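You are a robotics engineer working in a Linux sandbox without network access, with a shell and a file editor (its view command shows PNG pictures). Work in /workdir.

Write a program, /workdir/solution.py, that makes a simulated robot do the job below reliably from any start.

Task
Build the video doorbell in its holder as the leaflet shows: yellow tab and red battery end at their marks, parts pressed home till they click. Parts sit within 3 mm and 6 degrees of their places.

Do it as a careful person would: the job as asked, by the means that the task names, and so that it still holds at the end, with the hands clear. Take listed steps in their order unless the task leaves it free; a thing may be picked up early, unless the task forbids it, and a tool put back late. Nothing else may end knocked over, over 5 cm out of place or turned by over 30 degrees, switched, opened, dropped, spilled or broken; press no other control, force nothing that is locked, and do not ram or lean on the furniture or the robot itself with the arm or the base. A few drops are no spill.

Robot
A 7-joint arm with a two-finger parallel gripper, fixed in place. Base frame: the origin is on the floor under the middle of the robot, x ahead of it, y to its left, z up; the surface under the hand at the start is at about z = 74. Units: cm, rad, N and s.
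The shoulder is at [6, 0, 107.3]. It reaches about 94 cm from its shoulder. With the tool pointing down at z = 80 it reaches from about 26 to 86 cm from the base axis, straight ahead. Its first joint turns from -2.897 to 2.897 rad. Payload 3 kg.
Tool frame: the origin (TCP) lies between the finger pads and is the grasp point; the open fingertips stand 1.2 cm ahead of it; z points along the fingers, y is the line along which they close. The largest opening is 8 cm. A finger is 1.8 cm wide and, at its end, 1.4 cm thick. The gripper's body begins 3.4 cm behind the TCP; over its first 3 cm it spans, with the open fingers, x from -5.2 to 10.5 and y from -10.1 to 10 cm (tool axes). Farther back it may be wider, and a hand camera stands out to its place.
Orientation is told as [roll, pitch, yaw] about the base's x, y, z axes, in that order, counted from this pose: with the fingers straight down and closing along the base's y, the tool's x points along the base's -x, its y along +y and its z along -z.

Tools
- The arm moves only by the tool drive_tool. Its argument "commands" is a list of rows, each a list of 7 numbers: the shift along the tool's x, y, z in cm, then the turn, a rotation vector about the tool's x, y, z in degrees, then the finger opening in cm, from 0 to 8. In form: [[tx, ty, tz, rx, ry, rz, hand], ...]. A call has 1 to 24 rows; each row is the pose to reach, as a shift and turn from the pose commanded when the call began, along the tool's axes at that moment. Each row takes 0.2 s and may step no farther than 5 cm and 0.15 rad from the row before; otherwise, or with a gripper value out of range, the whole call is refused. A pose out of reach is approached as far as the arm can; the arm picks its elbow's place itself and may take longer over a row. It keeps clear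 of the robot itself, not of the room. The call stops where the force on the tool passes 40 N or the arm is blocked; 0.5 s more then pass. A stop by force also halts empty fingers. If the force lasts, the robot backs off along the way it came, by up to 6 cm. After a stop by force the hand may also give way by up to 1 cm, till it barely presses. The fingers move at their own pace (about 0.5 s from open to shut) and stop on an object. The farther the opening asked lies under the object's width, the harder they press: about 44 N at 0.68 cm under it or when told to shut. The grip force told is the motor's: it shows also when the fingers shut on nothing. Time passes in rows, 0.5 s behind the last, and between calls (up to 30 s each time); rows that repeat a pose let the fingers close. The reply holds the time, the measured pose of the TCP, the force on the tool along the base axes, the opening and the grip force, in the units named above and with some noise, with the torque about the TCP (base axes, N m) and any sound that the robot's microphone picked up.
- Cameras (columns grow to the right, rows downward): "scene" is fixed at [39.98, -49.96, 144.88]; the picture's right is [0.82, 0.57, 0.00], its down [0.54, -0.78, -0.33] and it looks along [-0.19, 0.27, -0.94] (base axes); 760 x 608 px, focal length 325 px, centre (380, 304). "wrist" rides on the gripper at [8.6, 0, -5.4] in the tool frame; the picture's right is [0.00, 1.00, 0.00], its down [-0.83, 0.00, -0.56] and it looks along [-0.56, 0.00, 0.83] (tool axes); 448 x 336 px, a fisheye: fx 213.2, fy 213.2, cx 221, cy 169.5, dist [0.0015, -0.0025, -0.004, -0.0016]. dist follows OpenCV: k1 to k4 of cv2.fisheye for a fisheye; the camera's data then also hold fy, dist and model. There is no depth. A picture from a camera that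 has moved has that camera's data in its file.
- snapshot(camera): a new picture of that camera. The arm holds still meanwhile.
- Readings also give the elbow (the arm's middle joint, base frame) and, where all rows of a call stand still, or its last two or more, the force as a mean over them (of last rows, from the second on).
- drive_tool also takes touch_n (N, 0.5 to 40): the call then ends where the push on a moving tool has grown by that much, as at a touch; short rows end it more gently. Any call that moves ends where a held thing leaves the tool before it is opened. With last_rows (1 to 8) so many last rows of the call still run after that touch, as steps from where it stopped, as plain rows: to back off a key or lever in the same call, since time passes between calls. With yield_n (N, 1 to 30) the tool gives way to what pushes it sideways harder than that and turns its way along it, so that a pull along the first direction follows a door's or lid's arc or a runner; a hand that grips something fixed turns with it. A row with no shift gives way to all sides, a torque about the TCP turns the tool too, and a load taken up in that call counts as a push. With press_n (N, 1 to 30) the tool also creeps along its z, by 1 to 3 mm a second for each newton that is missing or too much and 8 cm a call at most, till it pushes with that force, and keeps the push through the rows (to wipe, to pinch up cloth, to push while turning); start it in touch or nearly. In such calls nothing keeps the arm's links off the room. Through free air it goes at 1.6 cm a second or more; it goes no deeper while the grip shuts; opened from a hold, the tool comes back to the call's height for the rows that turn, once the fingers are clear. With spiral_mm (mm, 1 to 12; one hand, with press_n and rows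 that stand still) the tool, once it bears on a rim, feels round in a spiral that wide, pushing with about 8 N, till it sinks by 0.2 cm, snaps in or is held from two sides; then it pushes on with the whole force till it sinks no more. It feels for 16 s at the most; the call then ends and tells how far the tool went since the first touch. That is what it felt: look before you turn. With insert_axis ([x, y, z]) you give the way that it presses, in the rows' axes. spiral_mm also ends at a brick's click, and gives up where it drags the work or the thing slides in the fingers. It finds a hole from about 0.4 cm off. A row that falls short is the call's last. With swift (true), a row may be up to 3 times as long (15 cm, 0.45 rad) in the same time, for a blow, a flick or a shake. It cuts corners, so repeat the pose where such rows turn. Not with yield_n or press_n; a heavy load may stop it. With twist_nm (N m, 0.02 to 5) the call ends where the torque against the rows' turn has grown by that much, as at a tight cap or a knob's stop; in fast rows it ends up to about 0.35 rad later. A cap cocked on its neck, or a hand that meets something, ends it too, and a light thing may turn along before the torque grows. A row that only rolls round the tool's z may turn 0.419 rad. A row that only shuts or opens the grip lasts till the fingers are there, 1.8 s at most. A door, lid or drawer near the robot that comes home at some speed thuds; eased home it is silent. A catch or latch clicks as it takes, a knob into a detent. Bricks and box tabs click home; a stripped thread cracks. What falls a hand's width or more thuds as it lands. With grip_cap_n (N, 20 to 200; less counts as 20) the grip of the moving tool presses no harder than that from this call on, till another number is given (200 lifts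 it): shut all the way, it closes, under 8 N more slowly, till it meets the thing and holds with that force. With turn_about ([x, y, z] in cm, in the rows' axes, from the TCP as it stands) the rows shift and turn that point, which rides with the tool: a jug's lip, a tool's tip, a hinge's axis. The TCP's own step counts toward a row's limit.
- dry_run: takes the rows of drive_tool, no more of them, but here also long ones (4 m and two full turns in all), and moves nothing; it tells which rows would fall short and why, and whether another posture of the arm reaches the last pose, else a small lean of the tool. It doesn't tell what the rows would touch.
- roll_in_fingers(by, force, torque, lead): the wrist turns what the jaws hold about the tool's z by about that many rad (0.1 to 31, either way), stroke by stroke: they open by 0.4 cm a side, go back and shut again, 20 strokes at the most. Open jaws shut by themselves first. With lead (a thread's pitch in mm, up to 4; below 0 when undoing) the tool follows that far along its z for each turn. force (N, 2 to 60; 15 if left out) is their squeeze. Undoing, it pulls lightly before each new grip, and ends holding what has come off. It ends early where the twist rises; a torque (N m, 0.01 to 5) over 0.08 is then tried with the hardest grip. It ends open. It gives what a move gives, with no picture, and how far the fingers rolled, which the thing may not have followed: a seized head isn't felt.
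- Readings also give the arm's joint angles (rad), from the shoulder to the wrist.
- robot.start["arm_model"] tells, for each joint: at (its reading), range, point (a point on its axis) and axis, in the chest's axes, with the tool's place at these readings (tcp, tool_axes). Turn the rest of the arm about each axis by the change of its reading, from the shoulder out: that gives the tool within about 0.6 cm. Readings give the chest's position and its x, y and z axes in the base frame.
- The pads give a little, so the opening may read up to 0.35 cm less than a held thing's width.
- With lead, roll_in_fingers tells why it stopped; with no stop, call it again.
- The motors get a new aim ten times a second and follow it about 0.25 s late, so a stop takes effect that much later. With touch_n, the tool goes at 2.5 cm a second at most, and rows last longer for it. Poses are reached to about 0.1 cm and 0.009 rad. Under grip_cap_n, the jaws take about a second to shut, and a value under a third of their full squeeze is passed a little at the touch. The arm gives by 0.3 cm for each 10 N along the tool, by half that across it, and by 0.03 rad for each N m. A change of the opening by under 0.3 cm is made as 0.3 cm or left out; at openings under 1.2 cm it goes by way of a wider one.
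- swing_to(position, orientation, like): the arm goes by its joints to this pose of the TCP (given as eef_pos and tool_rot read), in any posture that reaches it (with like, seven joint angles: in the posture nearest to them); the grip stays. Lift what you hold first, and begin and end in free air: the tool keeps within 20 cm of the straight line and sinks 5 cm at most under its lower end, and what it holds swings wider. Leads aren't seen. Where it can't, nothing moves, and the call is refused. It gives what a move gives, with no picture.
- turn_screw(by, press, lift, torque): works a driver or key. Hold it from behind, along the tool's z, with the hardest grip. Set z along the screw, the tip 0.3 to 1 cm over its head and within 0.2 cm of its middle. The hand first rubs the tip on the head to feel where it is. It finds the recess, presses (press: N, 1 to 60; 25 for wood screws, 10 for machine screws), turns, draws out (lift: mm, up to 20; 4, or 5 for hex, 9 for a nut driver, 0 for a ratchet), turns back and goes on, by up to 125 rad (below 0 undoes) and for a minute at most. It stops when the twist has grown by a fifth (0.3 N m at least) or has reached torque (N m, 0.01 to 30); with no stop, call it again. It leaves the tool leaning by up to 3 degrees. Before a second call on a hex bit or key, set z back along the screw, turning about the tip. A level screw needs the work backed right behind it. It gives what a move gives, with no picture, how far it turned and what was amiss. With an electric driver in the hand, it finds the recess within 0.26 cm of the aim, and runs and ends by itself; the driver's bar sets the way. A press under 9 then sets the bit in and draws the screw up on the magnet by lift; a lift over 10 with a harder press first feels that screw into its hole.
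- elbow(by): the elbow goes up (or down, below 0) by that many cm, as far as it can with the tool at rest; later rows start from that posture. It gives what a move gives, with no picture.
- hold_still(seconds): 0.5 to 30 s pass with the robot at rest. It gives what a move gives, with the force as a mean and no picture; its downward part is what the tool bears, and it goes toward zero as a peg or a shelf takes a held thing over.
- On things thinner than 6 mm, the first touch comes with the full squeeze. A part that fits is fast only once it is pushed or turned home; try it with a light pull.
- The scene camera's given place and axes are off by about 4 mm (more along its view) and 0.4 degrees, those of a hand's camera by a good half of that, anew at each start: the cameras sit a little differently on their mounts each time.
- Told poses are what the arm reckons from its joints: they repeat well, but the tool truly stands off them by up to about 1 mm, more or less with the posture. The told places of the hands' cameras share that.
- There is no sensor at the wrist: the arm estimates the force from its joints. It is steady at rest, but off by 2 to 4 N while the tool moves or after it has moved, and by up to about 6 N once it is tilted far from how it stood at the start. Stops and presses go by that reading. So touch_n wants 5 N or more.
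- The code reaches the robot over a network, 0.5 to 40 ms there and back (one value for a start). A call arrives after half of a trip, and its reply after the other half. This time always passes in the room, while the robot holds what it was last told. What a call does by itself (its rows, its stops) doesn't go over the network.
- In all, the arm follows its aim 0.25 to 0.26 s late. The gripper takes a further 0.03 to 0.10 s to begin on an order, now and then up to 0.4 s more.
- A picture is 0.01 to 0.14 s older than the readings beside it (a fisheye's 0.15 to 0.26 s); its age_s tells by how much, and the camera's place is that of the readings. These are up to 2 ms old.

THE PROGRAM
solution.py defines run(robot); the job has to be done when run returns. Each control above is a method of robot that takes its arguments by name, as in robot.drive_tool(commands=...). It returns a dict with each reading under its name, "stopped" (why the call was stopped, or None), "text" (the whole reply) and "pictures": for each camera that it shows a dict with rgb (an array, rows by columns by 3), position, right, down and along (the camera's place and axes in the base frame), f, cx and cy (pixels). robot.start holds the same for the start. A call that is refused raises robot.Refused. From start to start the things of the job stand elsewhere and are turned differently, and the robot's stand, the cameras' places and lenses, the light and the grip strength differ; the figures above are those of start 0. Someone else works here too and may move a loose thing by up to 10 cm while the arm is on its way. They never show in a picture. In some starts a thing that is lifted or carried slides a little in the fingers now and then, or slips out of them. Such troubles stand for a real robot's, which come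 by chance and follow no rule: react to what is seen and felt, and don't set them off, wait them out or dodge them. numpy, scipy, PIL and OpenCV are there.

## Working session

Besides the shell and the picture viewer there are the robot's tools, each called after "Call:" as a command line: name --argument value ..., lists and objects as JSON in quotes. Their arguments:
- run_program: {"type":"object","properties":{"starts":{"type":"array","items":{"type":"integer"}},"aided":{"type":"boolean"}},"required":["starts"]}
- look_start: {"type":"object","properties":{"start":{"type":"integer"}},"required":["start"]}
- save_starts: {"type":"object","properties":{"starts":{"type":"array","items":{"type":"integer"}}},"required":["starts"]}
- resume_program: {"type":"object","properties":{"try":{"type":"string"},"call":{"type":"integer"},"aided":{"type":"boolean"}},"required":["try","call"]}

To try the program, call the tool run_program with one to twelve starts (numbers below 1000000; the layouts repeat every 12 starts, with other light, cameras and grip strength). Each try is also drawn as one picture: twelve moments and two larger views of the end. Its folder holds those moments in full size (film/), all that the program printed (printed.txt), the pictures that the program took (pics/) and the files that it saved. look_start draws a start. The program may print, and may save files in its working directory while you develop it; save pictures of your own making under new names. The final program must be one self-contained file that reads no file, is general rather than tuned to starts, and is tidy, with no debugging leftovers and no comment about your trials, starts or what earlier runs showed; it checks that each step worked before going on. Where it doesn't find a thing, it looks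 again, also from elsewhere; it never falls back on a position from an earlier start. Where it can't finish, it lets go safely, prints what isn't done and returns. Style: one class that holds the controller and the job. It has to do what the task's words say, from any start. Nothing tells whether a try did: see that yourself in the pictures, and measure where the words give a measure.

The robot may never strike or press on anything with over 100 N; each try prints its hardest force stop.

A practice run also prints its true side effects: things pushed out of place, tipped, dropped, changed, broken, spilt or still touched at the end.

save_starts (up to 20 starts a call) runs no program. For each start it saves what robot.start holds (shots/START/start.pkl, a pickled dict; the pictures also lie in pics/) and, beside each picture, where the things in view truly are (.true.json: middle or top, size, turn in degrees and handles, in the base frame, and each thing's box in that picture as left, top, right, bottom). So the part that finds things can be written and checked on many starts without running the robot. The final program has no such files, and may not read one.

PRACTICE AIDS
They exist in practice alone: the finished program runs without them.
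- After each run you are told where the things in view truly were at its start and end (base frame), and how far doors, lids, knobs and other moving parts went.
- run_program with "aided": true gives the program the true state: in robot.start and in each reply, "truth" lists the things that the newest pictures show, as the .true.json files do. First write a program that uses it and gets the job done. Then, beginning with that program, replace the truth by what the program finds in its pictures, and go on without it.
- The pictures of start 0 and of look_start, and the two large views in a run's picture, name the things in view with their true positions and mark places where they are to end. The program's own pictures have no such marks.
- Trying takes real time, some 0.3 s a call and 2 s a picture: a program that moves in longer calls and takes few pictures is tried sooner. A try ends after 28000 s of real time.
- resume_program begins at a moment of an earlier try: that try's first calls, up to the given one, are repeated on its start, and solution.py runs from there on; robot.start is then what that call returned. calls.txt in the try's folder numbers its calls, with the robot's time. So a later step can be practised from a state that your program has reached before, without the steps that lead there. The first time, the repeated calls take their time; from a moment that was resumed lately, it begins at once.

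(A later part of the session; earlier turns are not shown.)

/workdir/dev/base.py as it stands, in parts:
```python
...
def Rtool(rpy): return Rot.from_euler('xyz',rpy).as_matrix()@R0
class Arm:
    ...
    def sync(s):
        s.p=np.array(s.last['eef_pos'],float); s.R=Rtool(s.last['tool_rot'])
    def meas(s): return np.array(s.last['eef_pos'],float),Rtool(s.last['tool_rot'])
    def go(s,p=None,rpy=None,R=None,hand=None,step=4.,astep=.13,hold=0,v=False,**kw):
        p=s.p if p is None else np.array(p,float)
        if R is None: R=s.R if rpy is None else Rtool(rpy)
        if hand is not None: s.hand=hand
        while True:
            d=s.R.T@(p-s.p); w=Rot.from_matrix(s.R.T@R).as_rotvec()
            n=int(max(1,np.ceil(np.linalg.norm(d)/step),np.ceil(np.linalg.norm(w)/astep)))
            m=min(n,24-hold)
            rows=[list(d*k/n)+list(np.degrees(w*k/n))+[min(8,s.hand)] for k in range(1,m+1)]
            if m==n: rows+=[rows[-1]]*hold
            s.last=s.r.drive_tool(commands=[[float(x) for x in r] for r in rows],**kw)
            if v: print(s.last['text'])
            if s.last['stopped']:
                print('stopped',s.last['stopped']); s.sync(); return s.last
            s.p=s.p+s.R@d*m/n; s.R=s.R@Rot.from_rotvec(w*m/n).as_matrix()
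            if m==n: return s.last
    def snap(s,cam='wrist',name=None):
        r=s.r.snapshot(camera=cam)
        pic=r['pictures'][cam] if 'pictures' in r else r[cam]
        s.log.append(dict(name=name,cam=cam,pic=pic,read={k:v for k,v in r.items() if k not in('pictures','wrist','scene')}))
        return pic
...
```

Call:
look_start --start 1

```text
time: 0.0
eef_pos: [40.17, -17.42, 107.36]
tool_rot: [0.0, 0.0, 0.0]
force: [0.0, 0.0, 0.0]
wrist_torque: [0.0, 0.0, 0.0]
opening: 8.0
grasp_force: 0.1
joint angles: [-0.436, -0.51, -0.033, 2.571, -0.017, 1.08, -0.456]
elbow: [-1.6, 3.19, 138.9]
chest position: [-0.0, 0.01, 107.32]
chest axes: [[1.0, 0.0, 0.0], [0.0, 1.0, 0.0], [0.0, 0.0, 1.0]]
pictures: runs/002_start1/pics/000_scene.png, runs/002_start1/pics/000_wrist.png
```

```bash
cd /workdir; cat > dev/geo.py <<'EOF'
import numpy as np, cv2, pickle, json
def ray(p,u,v):
    x=(np.asarray(u,float)-p['cx'])/p['f']; y=(np.asarray(v,float)-p['cy'])/p.get('fy',p['f'])
    if p.get('model')=='fisheye':
        rd=np.hypot(x,y); th=rd.copy(); k=p['dist']
        for _ in range(6): th=rd/(1+k[0]*th**2+k[1]*th**4+k[2]*th**6+k[3]*th**8)
        s=np.sin(th)/np.maximum(rd,1e-9); c=np.stack([x*s,y*s,np.cos(th)],-1)
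    else:
        c=np.stack([x,y,np.ones_like(x)],-1); c/=np.linalg.norm(c,axis=-1,keepdims=True)
    return c@np.array([p['right'],p['down'],p['along']])
def proj(p,P):
    c=(np.asarray(P,float)-np.array(p['position']))@np.array([p['right'],p['down'],p['along']]).T
    if p.get('model')=='fisheye':
        r=np.hypot(c[...,0],c[...,1]); th=np.arctan2(r,c[...,2]); k=p['dist']
        s=th*(1+k[0]*th**2+k[1]*th**4+k[2]*th**6+k[3]*th**8)/np.maximum(r,1e-9)
    else: s=1/c[...,2]
    return np.stack([p['cx']+p['f']*c[...,0]*s,p['cy']+p.get('fy',p['f'])*c[...,1]*s],-1)
def onz(p,u,v,z):
    d=ray(p,u,v); o=np.array(p['position']); return o+d*((z-o[2])/d[...,2])[...,None]
def tri(obs):
    A=np.zeros((3,3));b=np.zeros(3)
    for p,u,v in obs:
        d=ray(p,u,v); M=np.eye(3)-np.outer(d,d); A+=M;b+=M@np.array(p['position'])
    return np.linalg.solve(A,b)
def ortho(p,c,z,half,ppc,yaw=0,interp=cv2.INTER_CUBIC):
    hx,hy=half if np.ndim(half) else (half,half)
    a=np.arange(-hx*ppc,hx*ppc+1)/ppc; b=np.arange(-hy*ppc,hy*ppc+1)/ppc
    X,Y=np.meshgrid(a,-b); co,si=np.cos(yaw),np.sin(yaw)
    P=np.stack([c[0]+co*X-si*Y,c[1]+si*X+co*Y,np.full_like(X,z)],-1)
    uv=proj(p,P).astype(np.float32)
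    return cv2.remap(p['rgb'],uv[...,0],uv[...,1],interp)
def save(fn,im): cv2.imwrite(fn,np.ascontiguousarray(im[...,::-1]))
def grid(ims,n):
    ims=list(ims); h=max(i.shape[0] for i in ims); w=max(i.shape[1] for i in ims)
    ims=[np.pad(i,((0,h-i.shape[0]),(0,w-i.shape[1]),(0,0))) for i in ims]
    while len(ims)%n: ims.append(np.zeros_like(ims[0]))
    return np.vstack([np.hstack(ims[i:i+n]) for i in range(0,len(ims),n)])
EOF
cd dev; python3 -c "
from geo import *
S=lambda i: pickle.load(open(f'../shots/{i}/start.pkl','rb'))['pictures']['scene']
p=S(1);q=S(8)
print(onz(p,523,410,74),onz(p,599,408,74),onz(q,487,319,74),onz(q,518,285,74))
print(tri([(p,621,316),(q,548,203)]),tri([(p,524,260),(q,399,162)]),tri([(p,523,410),(q,487,319)]))
"
```

```text
[ 76.34325086 -10.72746095  74.        ] [ 95.69676926 -10.34283314  74.        ] [ 78.9304991  -32.36441855  74.        ] [ 97.5495774  -31.70064412  74.        ]
[ 64.35277028 -39.10482167 113.61250796] [ 69.31437683  -8.63176186 110.5154498 ] [ 56.39963083 -38.88124711  99.4899795 ]
```

```bash
cd /workdir; cat > dev/e1.py <<'EOF'
def run(robot):
    import os; print(os.getcwd(), os.listdir('.'))
    a=Arm(robot)
    print(robot.start.keys()); print(robot.start.get('truth'))
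    r=a.go([62,9,105],[0,-0.35,0],v=True)
    print(r.keys(), r.get('pictures',{}).keys())
    a.snap(name='leaf'); print(a.log[-1]['read'])
    for z,x in ((103,78),(95,74),(88,70)):
        for y in (22,13,4,-4):
            a.go([x,y,z],[0,-0.35,0]); a.snap(name='leaf')
    a.save()
EOF
cat dev/base.py dev/e1.py > solution.py
```

```text
(no output)
```

Call:
run_program --starts '[1]' --aided true

```text
start 1: the program ran to its end; ended at 18 s after 26 calls; force stops 0; side effects: none; picture: runs/003_start1/film.png
truly, at the start (base frame, cm): doorbell board middle [61.0, 21.8, 75.5], turned 67.0 degrees; speaker middle [59.7, 31.2, 75.6], turned -26.0 degrees; light ring middle [75.7, -21.5, 75.2], turned -11.0 degrees; lens seal middle [57.7, -30.6, 75.6], turned 38.0 degrees; doorbell module middle [48.3, -0.7, 75.0], turned 48.0 degrees; battery middle [42.2, 27.6, 74.8], turned -134.0 degrees; bell button middle [39.5, -6.3, 74.9], turned 95.0 degrees; doorbell cover middle [64.4, -25.3, 76.0], turned -93.0 degrees; lens bezel middle [63.0, 14.9, 75.3], turned -104.0 degrees; kit tray middle [60.8, -26.5, 74.8], turned -90.0 degrees; doorbell shell middle [60.8, -2.0, 75.4], turned -90.0 degrees
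truly, at the end (base frame, cm): doorbell board middle [61.0, 21.8, 75.5], turned 67.0 degrees; light ring middle [75.7, -21.5, 75.2], turned -11.0 degrees; lens seal middle [57.7, -30.6, 75.6], turned 38.0 degrees; doorbell module middle [48.3, -0.7, 75.0], turned 48.0 degrees; battery middle [42.2, 27.6, 74.8], turned -134.0 degrees; bell button middle [39.5, -6.3, 74.9], turned 95.0 degrees; doorbell cover middle [64.4, -25.3, 76.0], turned -93.0 degrees; lens bezel middle [63.0, 14.9, 75.3], turned -104.0 degrees; doorbell shell middle [60.8, -2.0, 75.4], turned -90.0 degrees; leaflet middle [85.7, 9.5, 87.3], turned -88.0 degrees; kit tray middle [60.8, -26.5, 74.8], turned -90.0 degrees; kit tray middle [62.0, 22.3, 74.8], turned -89.0 degrees
': 0, 'foot_top_z': [74.0, 75.7]}, {'name': 'doorbell shell', 'centre': [60.8, -2.0, 75.4], 'size': [13.6, 5.0, 1.3], 'yaw': -90.0, 'tilt': 0, 'foot_top_z': [74.8, 76.1]}]
time: 2.3
eef_pos: [62.04, 9.11, 105.02]
tool_rot: [0.002, -0.346, -0.002]
force: [-0.3, -0.3, 0.5]
wrist_torque: [-0.13, -0.11, -0.06]
opening: 8.0
grasp_force: 0.0
joint angles: [-0.22, -0.059, 0.386, 2.306, -0.066, 0.552, 0.222]
elbow: [12.29, 1.78, 139.31]
joints allow a turn about the tool's z of: [1.745, -3.84]
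chest position: [-0.0, 0.01, 107.32]
chest axes: [[1.0, 0.0, 0.0], [0.0, 1.0, 0.0], [0.0, 0.0, 1.0]]
dict_keys(['stopped', 'text', 'time', 'eef_pos', 'tool_rot', 'force', 'wrist_torque', 'opening', 'grasp_force', 'joint angles', 'elbow', "joints allow a turn about the tool's z of", 'chest position', 'chest axes', 'truth', 'pictures']) dict_keys([])
{'stopped': None, 'text': 'taken', 'taken': '', 'truth': [{'name': 'doorbell board', 'centre': [61.0, 21.8, 75.5], 'size': [12.2, 3.8, 1.4], 'yaw': 67.0, 'tilt': 0, 'foot_top_z': [74.8, 76.2]}, {'name': 'speaker', 'centre': [59.7, 31.2, 75.6], 'size': [1.1, 2.3, 1.6], 'yaw': -26.0, 'tilt': 0, 'foot_top_z': [74.8, 76.4]}, {'name': 'light ring', 'centre': [75.7, -21.5, 75.2], 'size': [2.9, 2.9, 2.4], 'yaw': -11.0, 'tilt': 0, 'foot_top_z': [74.0, 76.4]}, {'name': 'lens seal', 'centre': [57.7, -30.6, 75.6], 'size': [3.2, 3.2, 1.7], 'yaw': 38.0, 'tilt': 0, 'foot_top_z': [74.8, 76.5]}, {'name': 'doorbell module', 'centre': [48.3, -0.7, 75.0], 'size': [2.5, 2.5, 2.0], 'yaw': 48.0, 'tilt': 0, 'foot_top_z': [74.0, 76.0]}, {'name': 'battery', 'centre': [42.2, 27.6, 74.8], 'size': [2.9, 3.2, 1.7], 'yaw': -134.0, 'tilt': 0, 'foot_top_z': [74.0, 75.7]}, {'name': 'bell button', 'centre': [39.5, -6.3, 74.9], 'size': [2.2, 2.2, 1.9], 'yaw': 95.0, 'tilt': 0, 'foot_top_z': [74.0, 75.9]}, {'name': 'doorbell cover', 'centre': [64.4, -25.3, 76.0], 'size': [13.6, 5.0, 2.4], 'yaw': -93.0, 'tilt': 0, 'foot_top_z': [74.8, 77.2]}, {'name': 'lens bezel', 'centre': [63.0, 14.9, 75.3], 'size': [3.4, 3.4, 1.1], 'yaw': -104.0, 'tilt': 0, 'foot_top_z': [74.8, 75.9]}, {'name': 'doorbell shell', 'centre': [60.8, -2.0, 75.4], 'size': [13.6, 5.0, 1.3], 'yaw': -90.0, 'tilt': 0, 'foot_top_z': [74.8, 76.1]}, {'name': 'leaflet', 'centre': [85.7, 9.5, 87.3], 'size':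 [42.0, 19.3, 26.5], 'yaw': -88.0, 'tilt': 0, 'foot_top_z': [74.0, 100.5]}, {'name': 'kit tray', 'centre': [62.0, 22.3, 74.8], 'size': [25.0, 20.0, 1.7], 'yaw': -89.0, 'tilt': 0, 'foot_top_z': [74.0, 75.7]}]}
```

```bash
cd /workdir; ls runs/003_start1 runs/003_start1/*/ | head -70; head -c 600 runs/003_start1/printed.txt; cat runs/003_start1/calls.txt | head -5
```

```text
runs/003_start1:
calls.txt
film
film.png
log.pkl
pics
printed.txt
solution.py

runs/003_start1/film/:
00_0s.png
01_0s.png
02_5s.png
03_5s.png
04_5s.png
05_10s.png
06_10s.png
07_16s.png
08_16s.png
09_16s.png
10_18s.png
11_18s.png

runs/003_start1/pics/:
000_scene.json
000_scene.png
000_wrist.json
000_wrist.png
002_wrist.json
002_wrist.png
004_wrist.json
004_wrist.png
007_wrist.json
007_wrist.png
009_wrist.json
009_wrist.png
011_wrist.json
011_wrist.png
013_wrist.json
013_wrist.png
016_wrist.json
016_wrist.png
018_wrist.json
018_wrist.png
020_wrist.json
020_wrist.png
022_wrist.json
022_wrist.png
025_wrist.json
025_wrist.png
027_wrist.json
027_wrist.png
029_wrist.json
029_wrist.png
/workdir/runs/003_start1 ['.link', 'solution.py', 'printed.txt', 'pics']
dict_keys(['stopped', 'text', 'time', 'eef_pos', 'tool_rot', 'force', 'wrist_torque', 'opening', 'grasp_force', 'joint angles', 'elbow', 'chest position', 'chest axes', 'truth', 'pictures', 'arm_model'])
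[{'name': 'doorbell board', 'centre': [61.0, 21.8, 75.5], 'size': [12.2, 3.8, 1.4], 'yaw': 67.0, 'tilt': 0, 'foot_top_z': [74.8, 76.2]}, {'name': 'speaker', 'centre': [59.7, 31.2, 75.6], 'size': [1.1, 2.3, 1.6], 'yaw': -26.0, 'tilt': 0, 'foot_top_z': [74.8, 76.4]}, {'name': 'light ring', 'centre': [75.7, -21.5, 75.2], 'si1 2.3 s drive_tool
2 2.3 s snapshot
3 4.1 s drive_tool
4 4.1 s snapshot
5 5.2 s drive_tool
```

```bash
cd /workdir/dev; python3 -c "
from geo import *
L=pickle.load(open('../runs/003_start1/log.pkl','rb'))
save('../v/a.png',grid([l['pic']['rgb'] for l in L[1:]],4))
"
```

```text
(no output)
```

View /workdir/v/a.png

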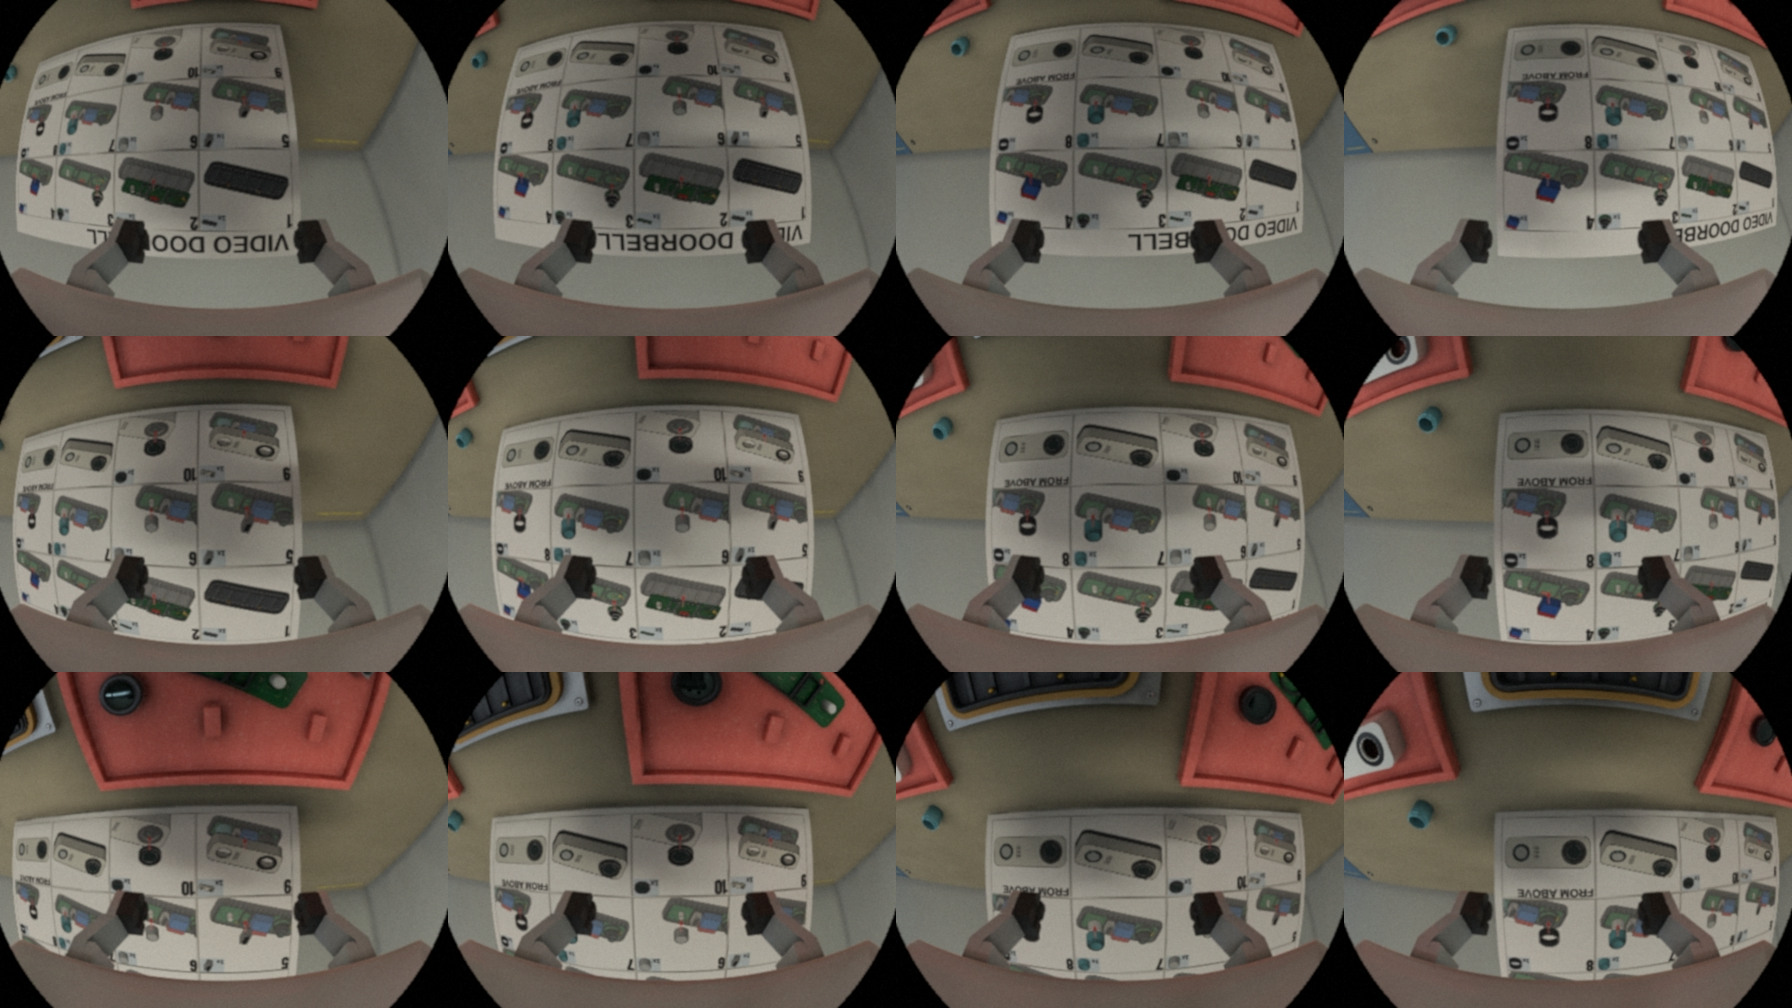

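```bash
cd /workdir/dev; python3 -c "
from geo import *
L=[l['pic'] for l in pickle.load(open('../runs/003_start1/log.pkl','rb'))][1:]
print(tri([(L[0],279,25),(L[1],770-448,30),(L[4],291,406-336),(L[8],296,807-672)]))
print(tri([(L[2],1010-896,29),(L[3],1510-1344,28),(L[7],1499-1344,413-336),(L[11],1496-1344,812-672)]))
print(tri([(L[0],299,252),(L[1],810-448,243)]))
print(tri([(L[2],993-896,246),(L[3],1498-1344,255)]))
"
```

```text
[76.22796545 30.20707901 73.11782381]
[ 75.71813649 -11.25107728  75.24573352]
[ 90.55564202  30.57105266 100.16069644]
[ 91.56673418 -11.33224637  99.99709074]
```

```bash
cd /workdir; cat > dev/e1.py <<'EOF'
def run(robot):
    a=Arm(robot)
    T={t['name']:t for t in robot.start['truth']}
    a.go([62,9,105],[0,-0.35,0])
    R=Rtool([0,-0.45,0]); n=np.array([-.866,0,.5]); up=np.array([.5,0,.866])
    for i,h in enumerate((23,14,6)):
        ys=(25,14.7,4.3,-6)
        for y in ys[::1 if i%2==0 else -1]:
            c=np.array([76,y+0.0,74])+up*h+n*13.5
            p=c-R@np.array([8.6,0,-5.4])
            a.go(p,R=R,hold=2); a.snap(name=f'leaf{i}_{y}')
    a.go([60,0,95],[0,0,0])
    for nm,t in T.items():
        if nm=='kit tray': continue
        c=np.array(t['centre'])
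        a.go([c[0]+2,c[1],92],[0,0,0])
        for k,(pitch,yaw,d) in enumerate(((0.55,0,13),(0,0,14),(0,1.3,14),(0,-1.3,14))):
            R=Rtool([0,pitch,yaw]); al=R@np.array([-.56,0,.83])
            cam=c-al*(d+1); p=cam-R@np.array([8.6,0,-5.4]); p[2]=max(p[2],80.5)
            a.go(p,R=R,hold=2); a.snap(name=f'{nm}_{k}')
        a.go([c[0]+2,c[1],92],[0,0,0])
    a.save()
EOF
cat dev/base.py dev/e1.py > solution.py
```

```text
(no output)
```

Call:
run_program --starts '[1]' --aided true

```text
start 1: the program ran to its end; ended at 190 s after 126 calls; force stops 0; side effects: none; picture: runs/004_start1/film.png
truly, at the start (base frame, cm): doorbell board middle [61.0, 21.8, 75.5], turned 67.0 degrees; speaker middle [59.7, 31.2, 75.6], turned -26.0 degrees; light ring middle [75.7, -21.5, 75.2], turned -11.0 degrees; lens seal middle [57.7, -30.6, 75.6], turned 38.0 degrees; doorbell module middle [48.3, -0.7, 75.0], turned 48.0 degrees; battery middle [42.2, 27.6, 74.8], turned -134.0 degrees; bell button middle [39.5, -6.3, 74.9], turned 95.0 degrees; doorbell cover middle [64.4, -25.3, 76.0], turned -93.0 degrees; lens bezel middle [63.0, 14.9, 75.3], turned -104.0 degrees; kit tray middle [60.8, -26.5, 74.8], turned -90.0 degrees; doorbell shell middle [60.8, -2.0, 75.4], turned -90.0 degrees
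truly, at the end (base frame, cm): doorbell board middle [61.0, 21.8, 75.5], turned 67.0 degrees; speaker middle [59.7, 31.2, 75.6], turned -26.0 degrees; light ring middle [75.7, -21.5, 75.2], turned -11.0 degrees; lens seal middle [57.7, -30.6, 75.6], turned 38.0 degrees; doorbell module middle [48.3, -0.7, 75.0], turned 48.0 degrees; battery middle [42.2, 27.6, 74.8], turned -134.0 degrees; bell button middle [39.5, -6.3, 74.9], turned 95.0 degrees; doorbell cover middle [64.4, -25.3, 76.0], turned -93.0 degrees; lens bezel middle [63.0, 14.9, 75.3], turned -104.0 degrees; kit tray middle [62.0, 22.3, 74.8], turned -89.0 degrees; leaflet middle [85.2, 9.3, 87.3], turned -89.0 degrees; doorbell shell middle [60.8, -2.0, 75.4], turned -90.0 degrees
```

```bash
cd /workdir/dev; python3 -c "
from geo import *
L=pickle.load(open('../runs/004_start1/log.pkl','rb'))
n=np.array([-.866,0,.5]); up=np.array([.5,0,.866])
ims={}
for l in L[:12]:
    i=int(l['name'][4]); y=float(l['name'].split('_')[1]); h=(23,14,6)[i]
    c=np.array([76,y,74])+up*h
    a,b=np.meshgrid(np.arange(-225,225)/40,np.arange(-200,200)/40)
    P=c+a[...,None]*np.array([0,-1,0])-b[...,None]*up
    uv=proj(l['pic'],P).astype('f4')
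    im=cv2.remap(l['pic']['rgb'],uv[...,0],uv[...,1],cv2.INTER_CUBIC).astype(float)
    im=np.clip(im*240/np.percentile(im,90),0,255).astype('u1')
    ims[(i,-y)]=im
save('../v/a.png',grid([ims[k] for k in sorted(ims)],4))
print([l['name'] for l in L[12::4]])
"
```

```text
['doorbell board_0', 'speaker_0', 'light ring_0', 'lens seal_0', 'doorbell module_0', 'battery_0', 'bell button_0', 'doorbell cover_0', 'lens bezel_0', 'doorbell shell_0']
```

View /workdir/v/a.png

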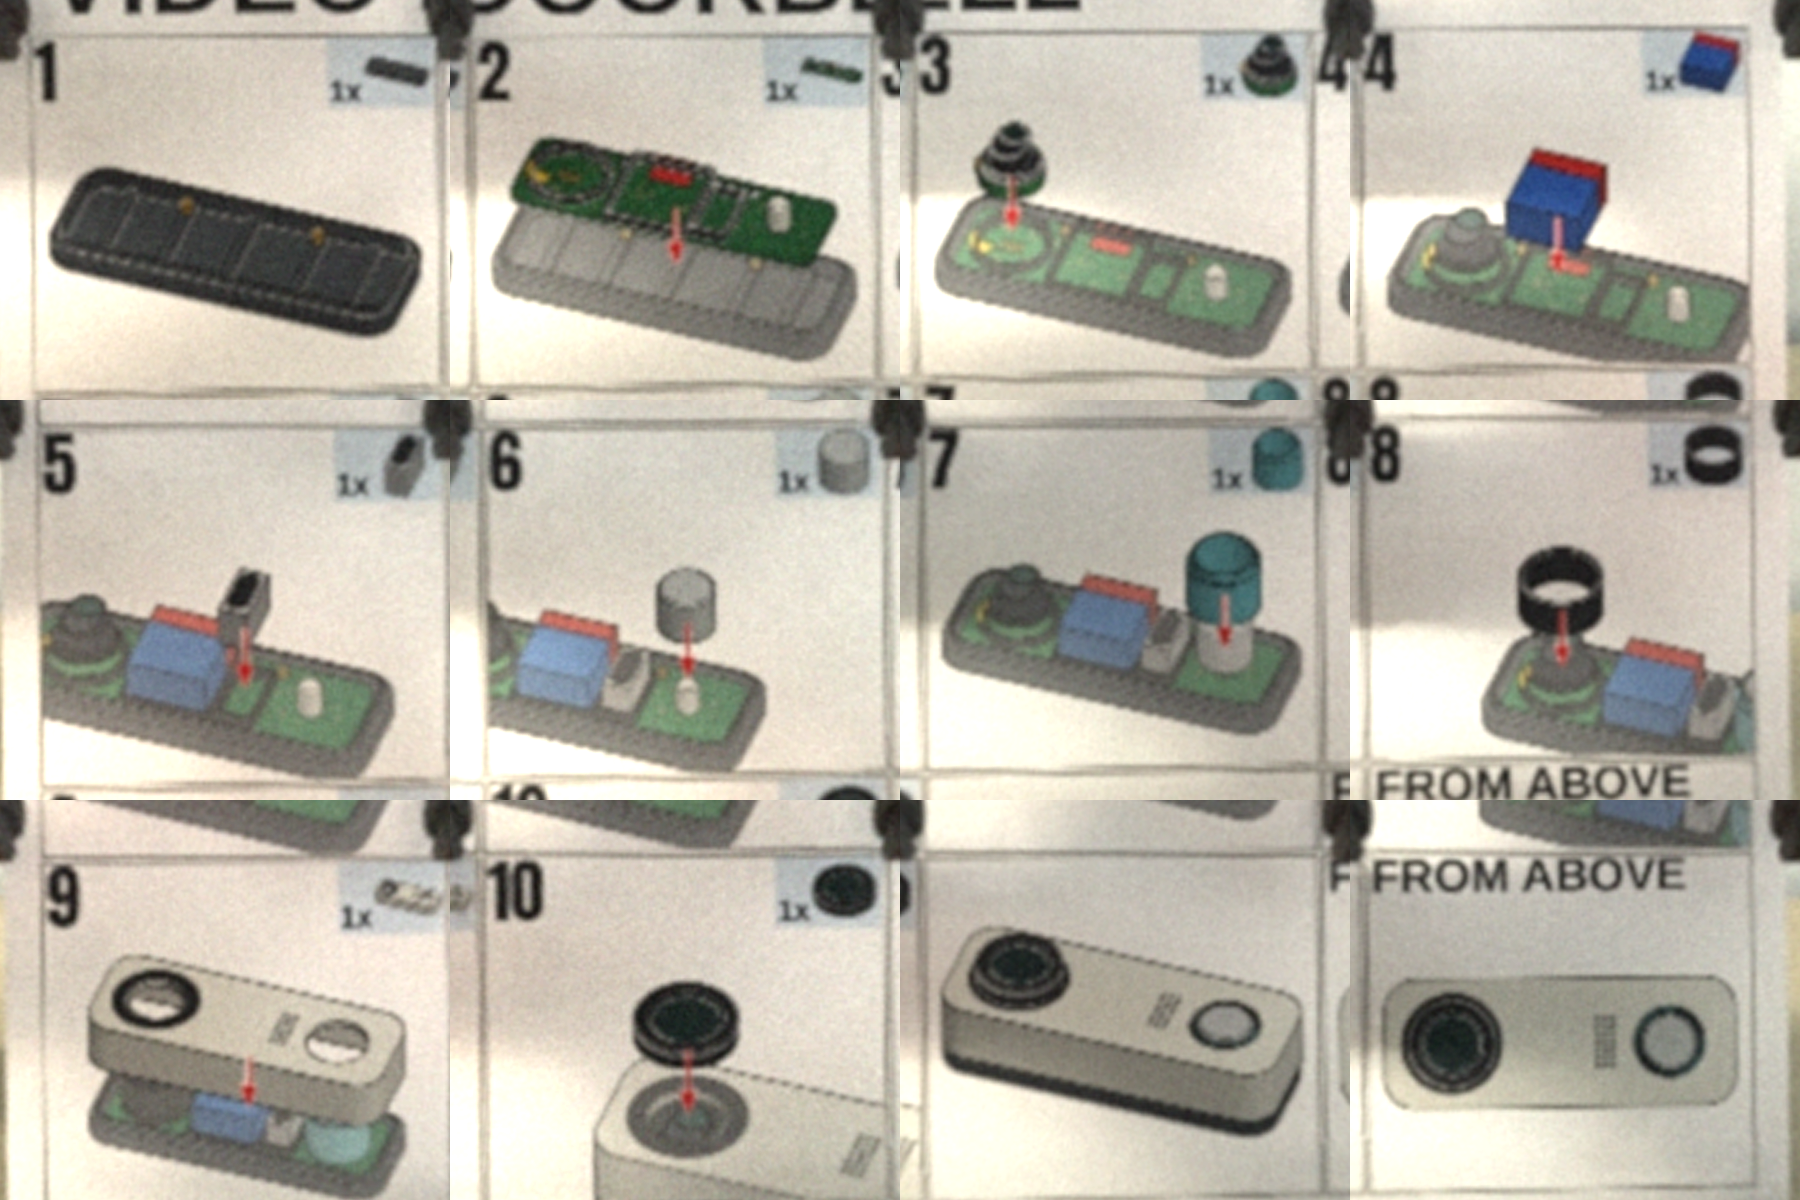

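```bash
cd /workdir/dev; python3 -c "
from geo import *
L=pickle.load(open('../runs/004_start1/log.pkl','rb'))[12:]
T={t['name']:t for t in json.load(open('../shots/1/pics/000_scene.true.json'))['things']}
def crop(p,c,half,n=300):
    o=np.array(p['position']); d=np.array(c)-o; d/=np.linalg.norm(d)
    r=np.array(p['right'])-d*(d@p['right']); r/=np.linalg.norm(r); dn=np.cross(d,r)
    a,b=np.meshgrid(np.linspace(-half,half,n),np.linspace(-half,half,n))
    uv=proj(p,np.array(c)+a[...,None]*r-b[...,None]*dn*-1).astype('f4')
    im=cv2.remap(p['rgb'],uv[...,0],uv[...,1],cv2.INTER_CUBIC)
    return (255*(im/255.)**.6).astype('u1')[::-1,::-1]
ims=[];big=[]
for l in L:
    nm=l['name'][:-2]; t=T[nm]
    if t['size'][0]<5: ims.append(crop(l['pic'],t['centre'],2.6,225))
    else: big.append(crop(l['pic'],t['centre'],8,450))
save('../v/a.png',grid(ims,8)); save('../v/b.png',grid(big,4))
"
```

```text
(no output)
```

View /workdir/v/a.png

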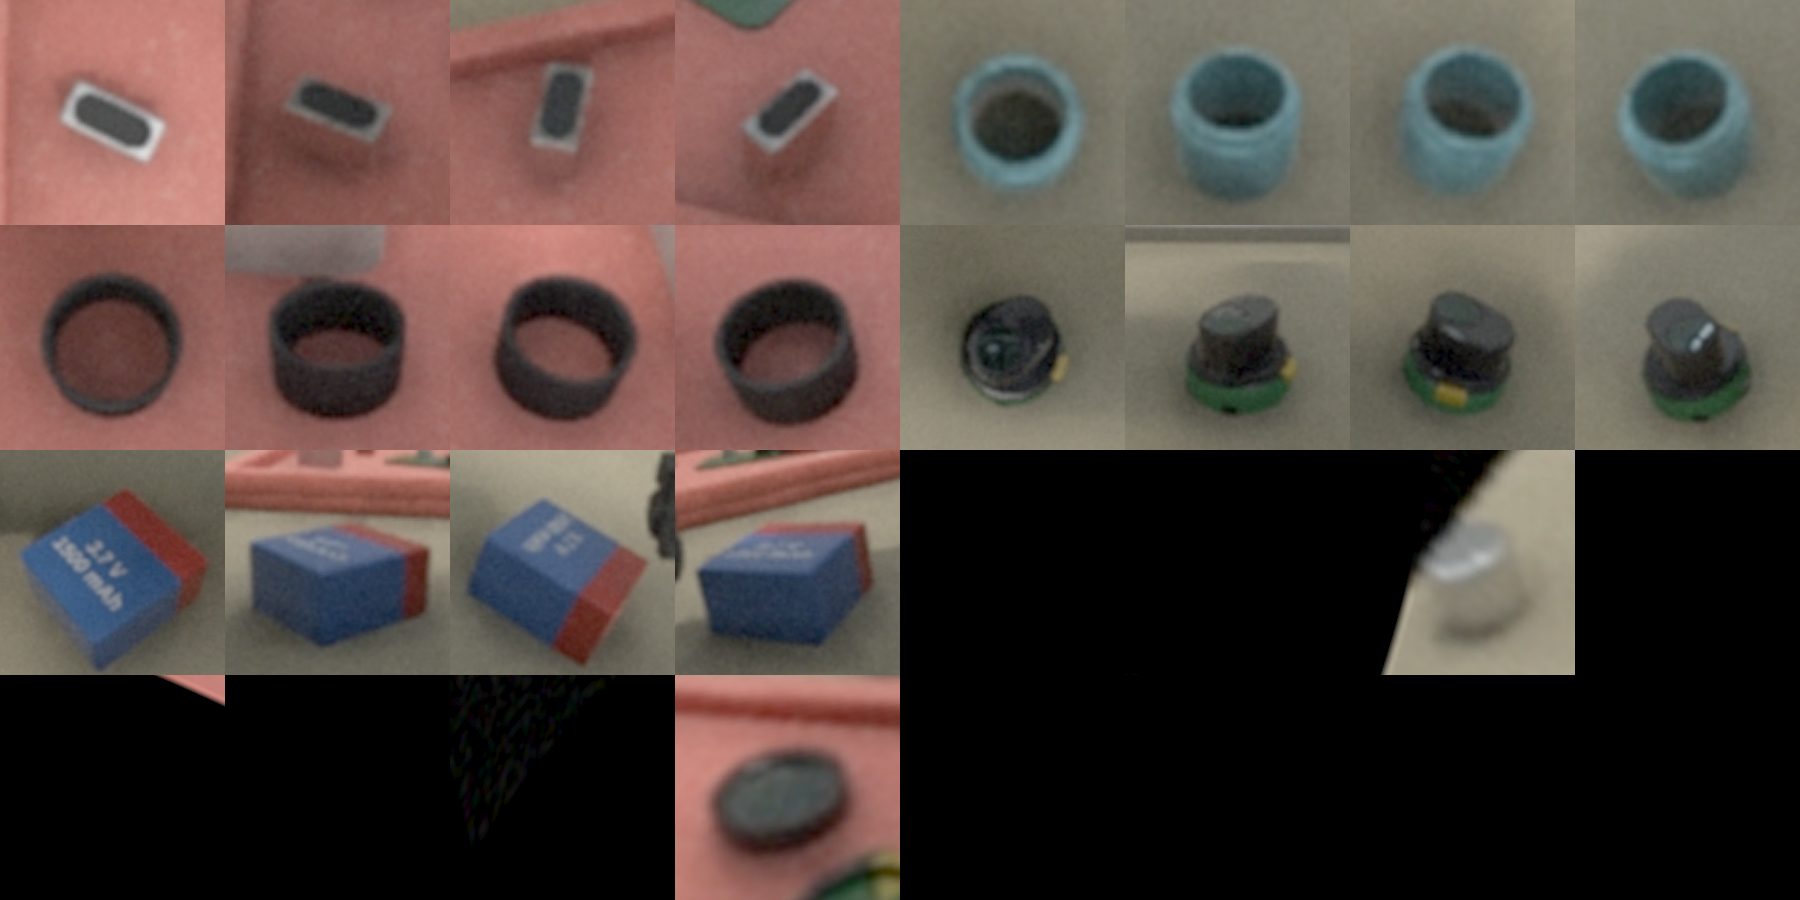

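View /workdir/v/b.png

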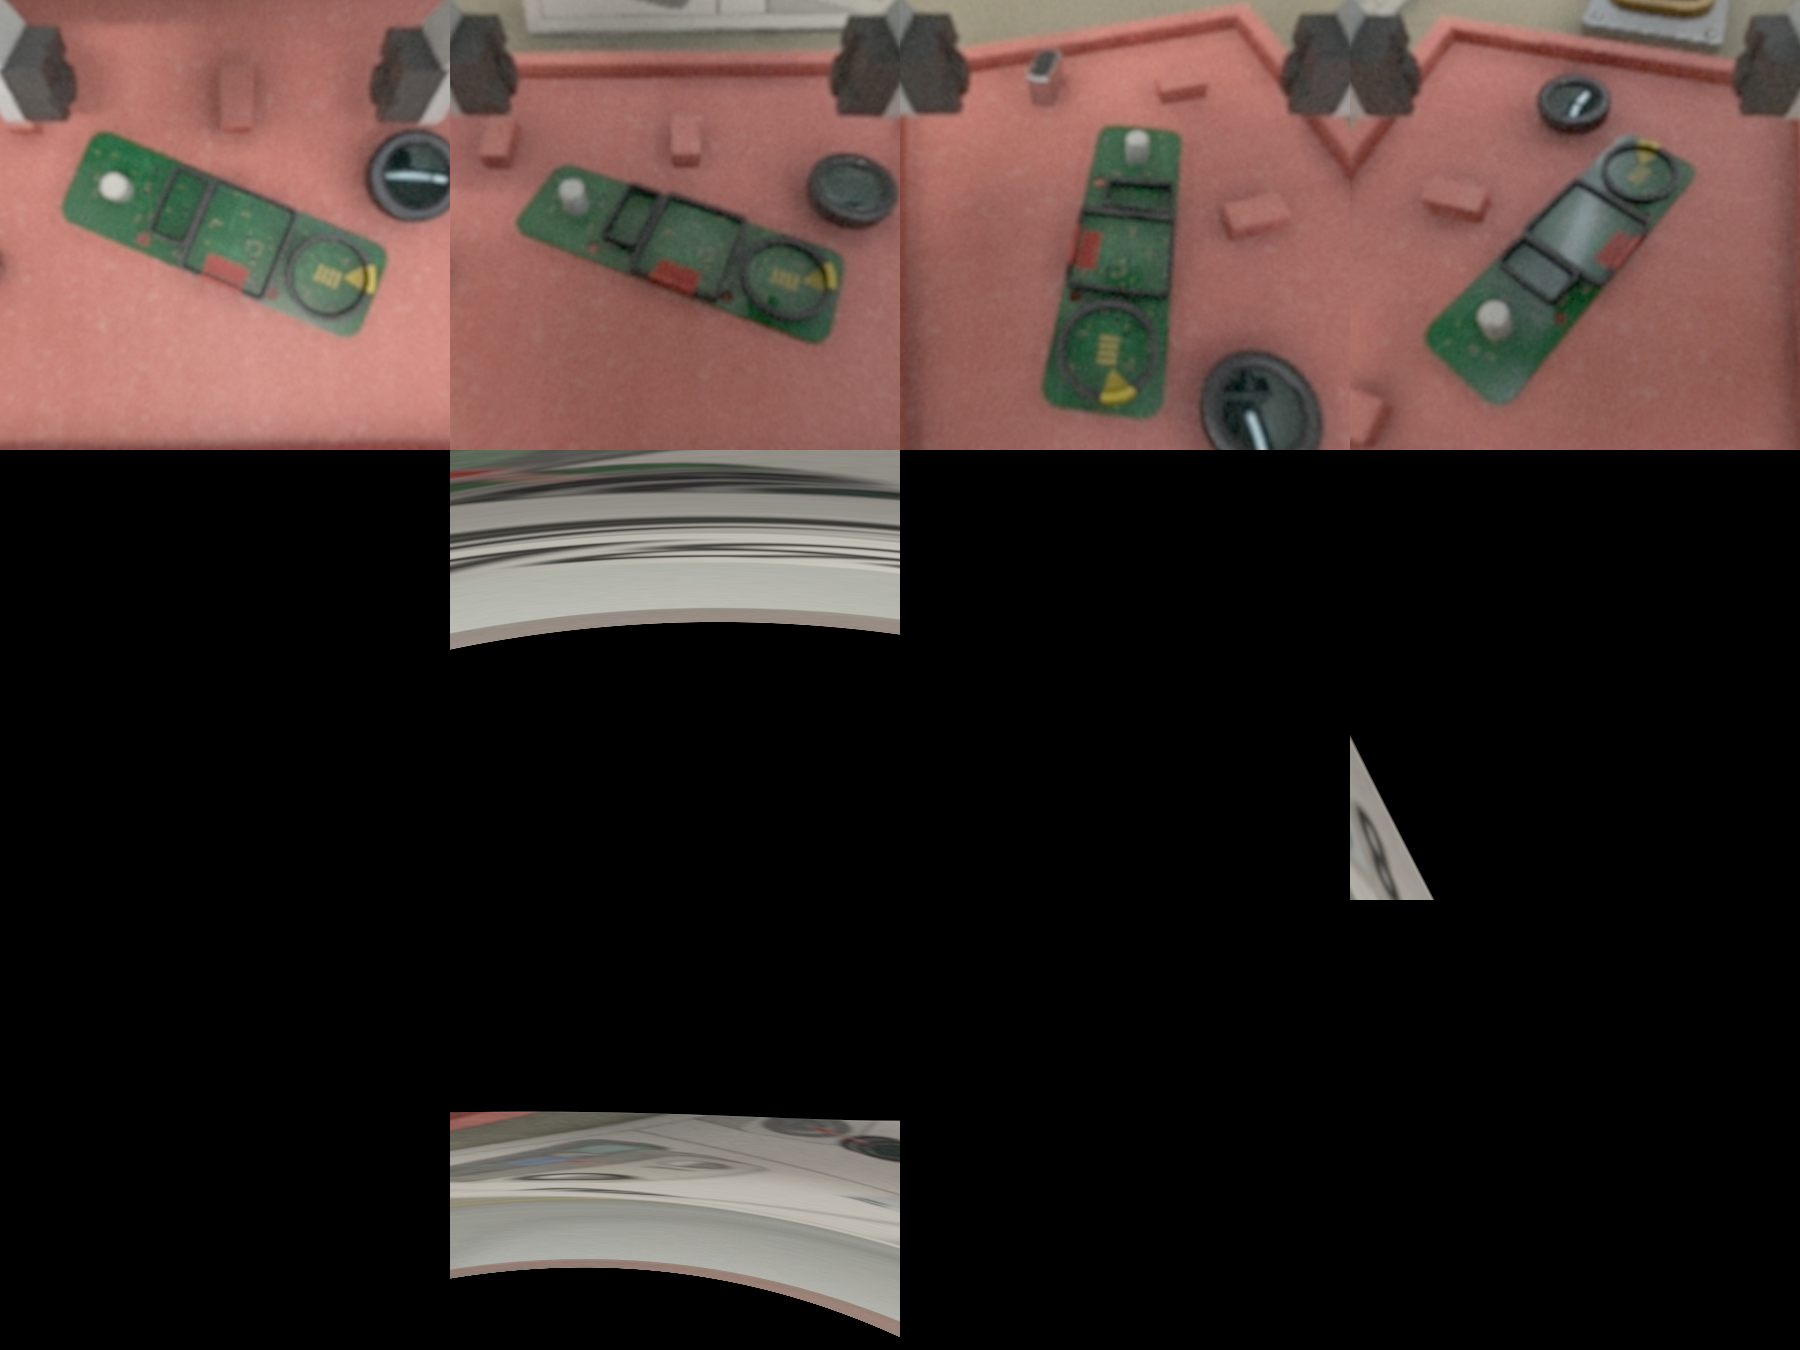

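```bash
cd /workdir; python3 - <<'EOF'
s=open('dev/base.py').read()
s=s.replace("""            if m==n: return s.last
""","""            mp,mR=s.meas()
            if np.linalg.norm(mp-s.p)>.5 or Rot.from_matrix(mR.T@s.R).magnitude()>.04:
                print('OFF',s.p,s.last['text']); s.sync(); return s.last
            if m==n: return s.last
""")
open('dev/base.py','w').write(s)
EOF
cat > dev/e1.py <<'EOF'
def run(robot):
    a=Arm(robot)
    T={t['name']:t for t in robot.start['truth']}
    print(robot.dry_run(commands=[[20,0,25,0,0,0,8]])['text'])
    print(robot.dry_run(commands=[[-50,0,25,0,0,0,8]]))
    a.go([60,0,95],[0,0,0])
    for nm in ['doorbell shell','lens bezel','doorbell cover','doorbell module','bell button']:
        t=T[nm]
        c=np.array(t['centre'])
        a.go([c[0]+2,c[1],92],[0,0,0])
        for k,(pitch,yaw,d) in enumerate(((0.55,0,13),(0,0,14),(0,1.3,14),(0,-1.3,14))):
            R=Rtool([0,pitch,yaw]); al=R@np.array([-.56,0,.83])
            cam=c-al*(d+1); p=cam-R@np.array([8.6,0,-5.4]); p[2]=max(p[2],80.5)
            a.go(p,R=R,hold=2); a.snap(name=f'{nm}_{k}'); print(nm,k,np.round(a.meas()[0]-a.p,2),np.round(Rot.from_matrix(a.meas()[1]@a.R.T).as_rotvec(),4),a.last['joint angles'],a.last['force'])
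        a.go([c[0]+2,c[1],92],[0,0,0])
    a.save()
EOF
cat dev/base.py dev/e1.py > solution.py
```

```text
(no output)
```

Call:
run_program --starts '[1]' --aided true

```text
start 1: the program ran to its end; ended at 81 s after 53 calls; force stops 0; side effects: none; picture: runs/005_start1/film.png
truly, at the start (base frame, cm): doorbell board middle [61.0, 21.8, 75.5], turned 67.0 degrees; speaker middle [59.7, 31.2, 75.6], turned -26.0 degrees; light ring middle [75.7, -21.5, 75.2], turned -11.0 degrees; lens seal middle [57.7, -30.6, 75.6], turned 38.0 degrees; doorbell module middle [48.3, -0.7, 75.0], turned 48.0 degrees; battery middle [42.2, 27.6, 74.8], turned -134.0 degrees; bell button middle [39.5, -6.3, 74.9], turned 95.0 degrees; doorbell cover middle [64.4, -25.3, 76.0], turned -93.0 degrees; lens bezel middle [63.0, 14.9, 75.3], turned -104.0 degrees; kit tray middle [60.8, -26.5, 74.8], turned -90.0 degrees; doorbell shell middle [60.8, -2.0, 75.4], turned -90.0 degrees
truly, at the end (base frame, cm): doorbell board middle [61.0, 21.8, 75.5], turned 67.0 degrees; speaker middle [59.7, 31.2, 75.6], turned -26.0 degrees; light ring middle [75.7, -21.5, 75.2], turned -11.0 degrees; lens seal middle [57.7, -30.6, 75.6], turned 38.0 degrees; doorbell module middle [48.3, -0.7, 75.0], turned 48.0 degrees; battery middle [42.2, 27.6, 74.8], turned -134.0 degrees; bell button middle [39.5, -6.3, 74.9], turned 95.0 degrees; doorbell cover middle [64.4, -25.3, 76.0], turned -93.0 degrees; lens bezel middle [63.0, 14.9, 75.3], turned -104.0 degrees; doorbell shell middle [60.8, -2.0, 75.4], turned -90.0 degrees; kit tray middle [60.8, -26.5, 74.8], turned -90.0 degrees; kit tray middle [62.0, 22.3, 74.8], turned -89.0 degrees
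55, 0.815, 0.155, 1.52, -0.122, 1.37, 0.042] [-0.2, 2.1, -0.4]
doorbell shell 1 [-0.03  0.06 -0.01] [-0.002  0.002  0.   ] [-0.211, 0.428, 0.166, 2.213, -0.143, 0.511, 0.065] [-0.4, 1.0, 0.2]
doorbell shell 2 [-0.    0.05 -0.03] [-0.0029  0.0008 -0.005 ] [-0.482, 0.464, 0.426, 2.208, -0.375, 0.539, -1.065] [-1.2, 1.9, 0.9]
doorbell shell 3 [ 0.01 -0.01  0.05] [-0.0047  0.0018 -0.    ] [0.04, 0.419, -0.077, 2.22, 0.056, 0.506, 1.223] [-1.2, 0.6, -0.3]
lens bezel 0 [-0.08 -0.05 -0.02] [-0.0017  0.001   0.002 ] [0.051, 0.942, 0.22, 1.3, -0.061, 1.454, 0.253] [-1.0, 1.2, 0.4]
lens bezel 1 [-0.04 -0.01  0.01] [-0.003 -0.     0.002] [0.066, 0.517, 0.185, 2.059, -0.171, 0.581, 0.372] [0.4, 0.5, 0.2]
lens bezel 2 [-0.04  0.05  0.03] [-0.0027 -0.0024 -0.001 ] [-0.166, 0.553, 0.419, 2.054, -0.389, 0.607, -0.777] [-0.1, 0.4, -0.1]
lens bezel 3 [-0.    0.01 -0.02] [ 0.0006  0.0054 -0.002 ] [0.311, 0.506, -0.058, 2.065, 0.056, 0.576, 1.515] [-0.5, 0.7, 1.2]
doorbell cover 0 [-0.08  0.04  0.01] [ 0.    -0.    -0.002] [-0.29, 1.112, -0.08, 0.958, -0.105, 1.595, -0.318] [0.1, 2.5, -0.4]
doorbell cover 1 [-0.06  0.01 -0.03] [ 0.    -0.002  0.002] [-0.428, 0.6, 0.021, 1.871, -0.017, 0.667, -0.398] [-0.5, 0.1, 0.4]
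doorbell cover 2 [-0.03 -0.01  0.03] [-0.0014  0.0025 -0.    ] [-0.653, 0.616, 0.26, 1.873, -0.241, 0.684, -1.552] [-0.6, 0.4, -0.8]
doorbell cover 3 [0.01 0.   0.02] [ 0.0034 -0.0011 -0.004 ] [-0.188, 0.616, -0.236, 1.866, 0.22, 0.686, 0.75] [-0.9, 0.5, 0.4]
doorbell module 0 [-0.07 -0.    0.01] [ 0.0017  0.001  -0.001 ] [-0.113, 0.499, 0.101, 2.093, -0.059, 1.105, 0.031] [0.3, 0.9, 0.9]
doorbell module 1 [ 0.02  0.02 -0.05] [-0.     0.002  0.   ] [-0.131, 0.194, 0.103, 2.637, -0.063, 0.314, 0.03] [-0.6, 0.7, 0.0]
doorbell module 2 [0.01 0.02 0.02] [ 0.0037  0.0021 -0.001 ] [-0.36, 0.199, 0.309, 2.639, -0.182, 0.319, -1.182] [-2.0, 0.2, 1.2]
doorbell module 3 [0.03 0.05 0.03] [-0.0009 -0.0044 -0.002 ] [0.115, 0.188, -0.12, 2.646, 0.07, 0.305, 1.232] [-1.1, 0.7, 0.2]
bell button 0 [-0.03  0.04  0.01] [ 0.0026 -0.004  -0.0036] [-0.079, 0.328, -0.058, 2.4, -0.061, 0.958, -0.087] [-0.7, 1.8, 0.3]
bell button 1 [-0.02  0.03  0.  ] [ 0.003 -0.002  0.   ] [-0.12, 0.04, -0.058, 2.896, 0.026, 0.204, -0.204] [-0.2, 1.0, 0.3]
bell button 2 [0.01 0.03 0.01] [0.0033 0.0043 0.    ] [-0.201, 0.037, 0.021, 2.897, 0.009, 0.211, -1.487] [-0.3, 2.3, -0.4]
bell button 3 [-0.02  0.   -0.02] [-0.0025  0.0014  0.001 ] [-0.038, 0.04, -0.147, 2.897, 0.012, 0.206, 1.101] [-0.8, 2.3, 0.2]
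```

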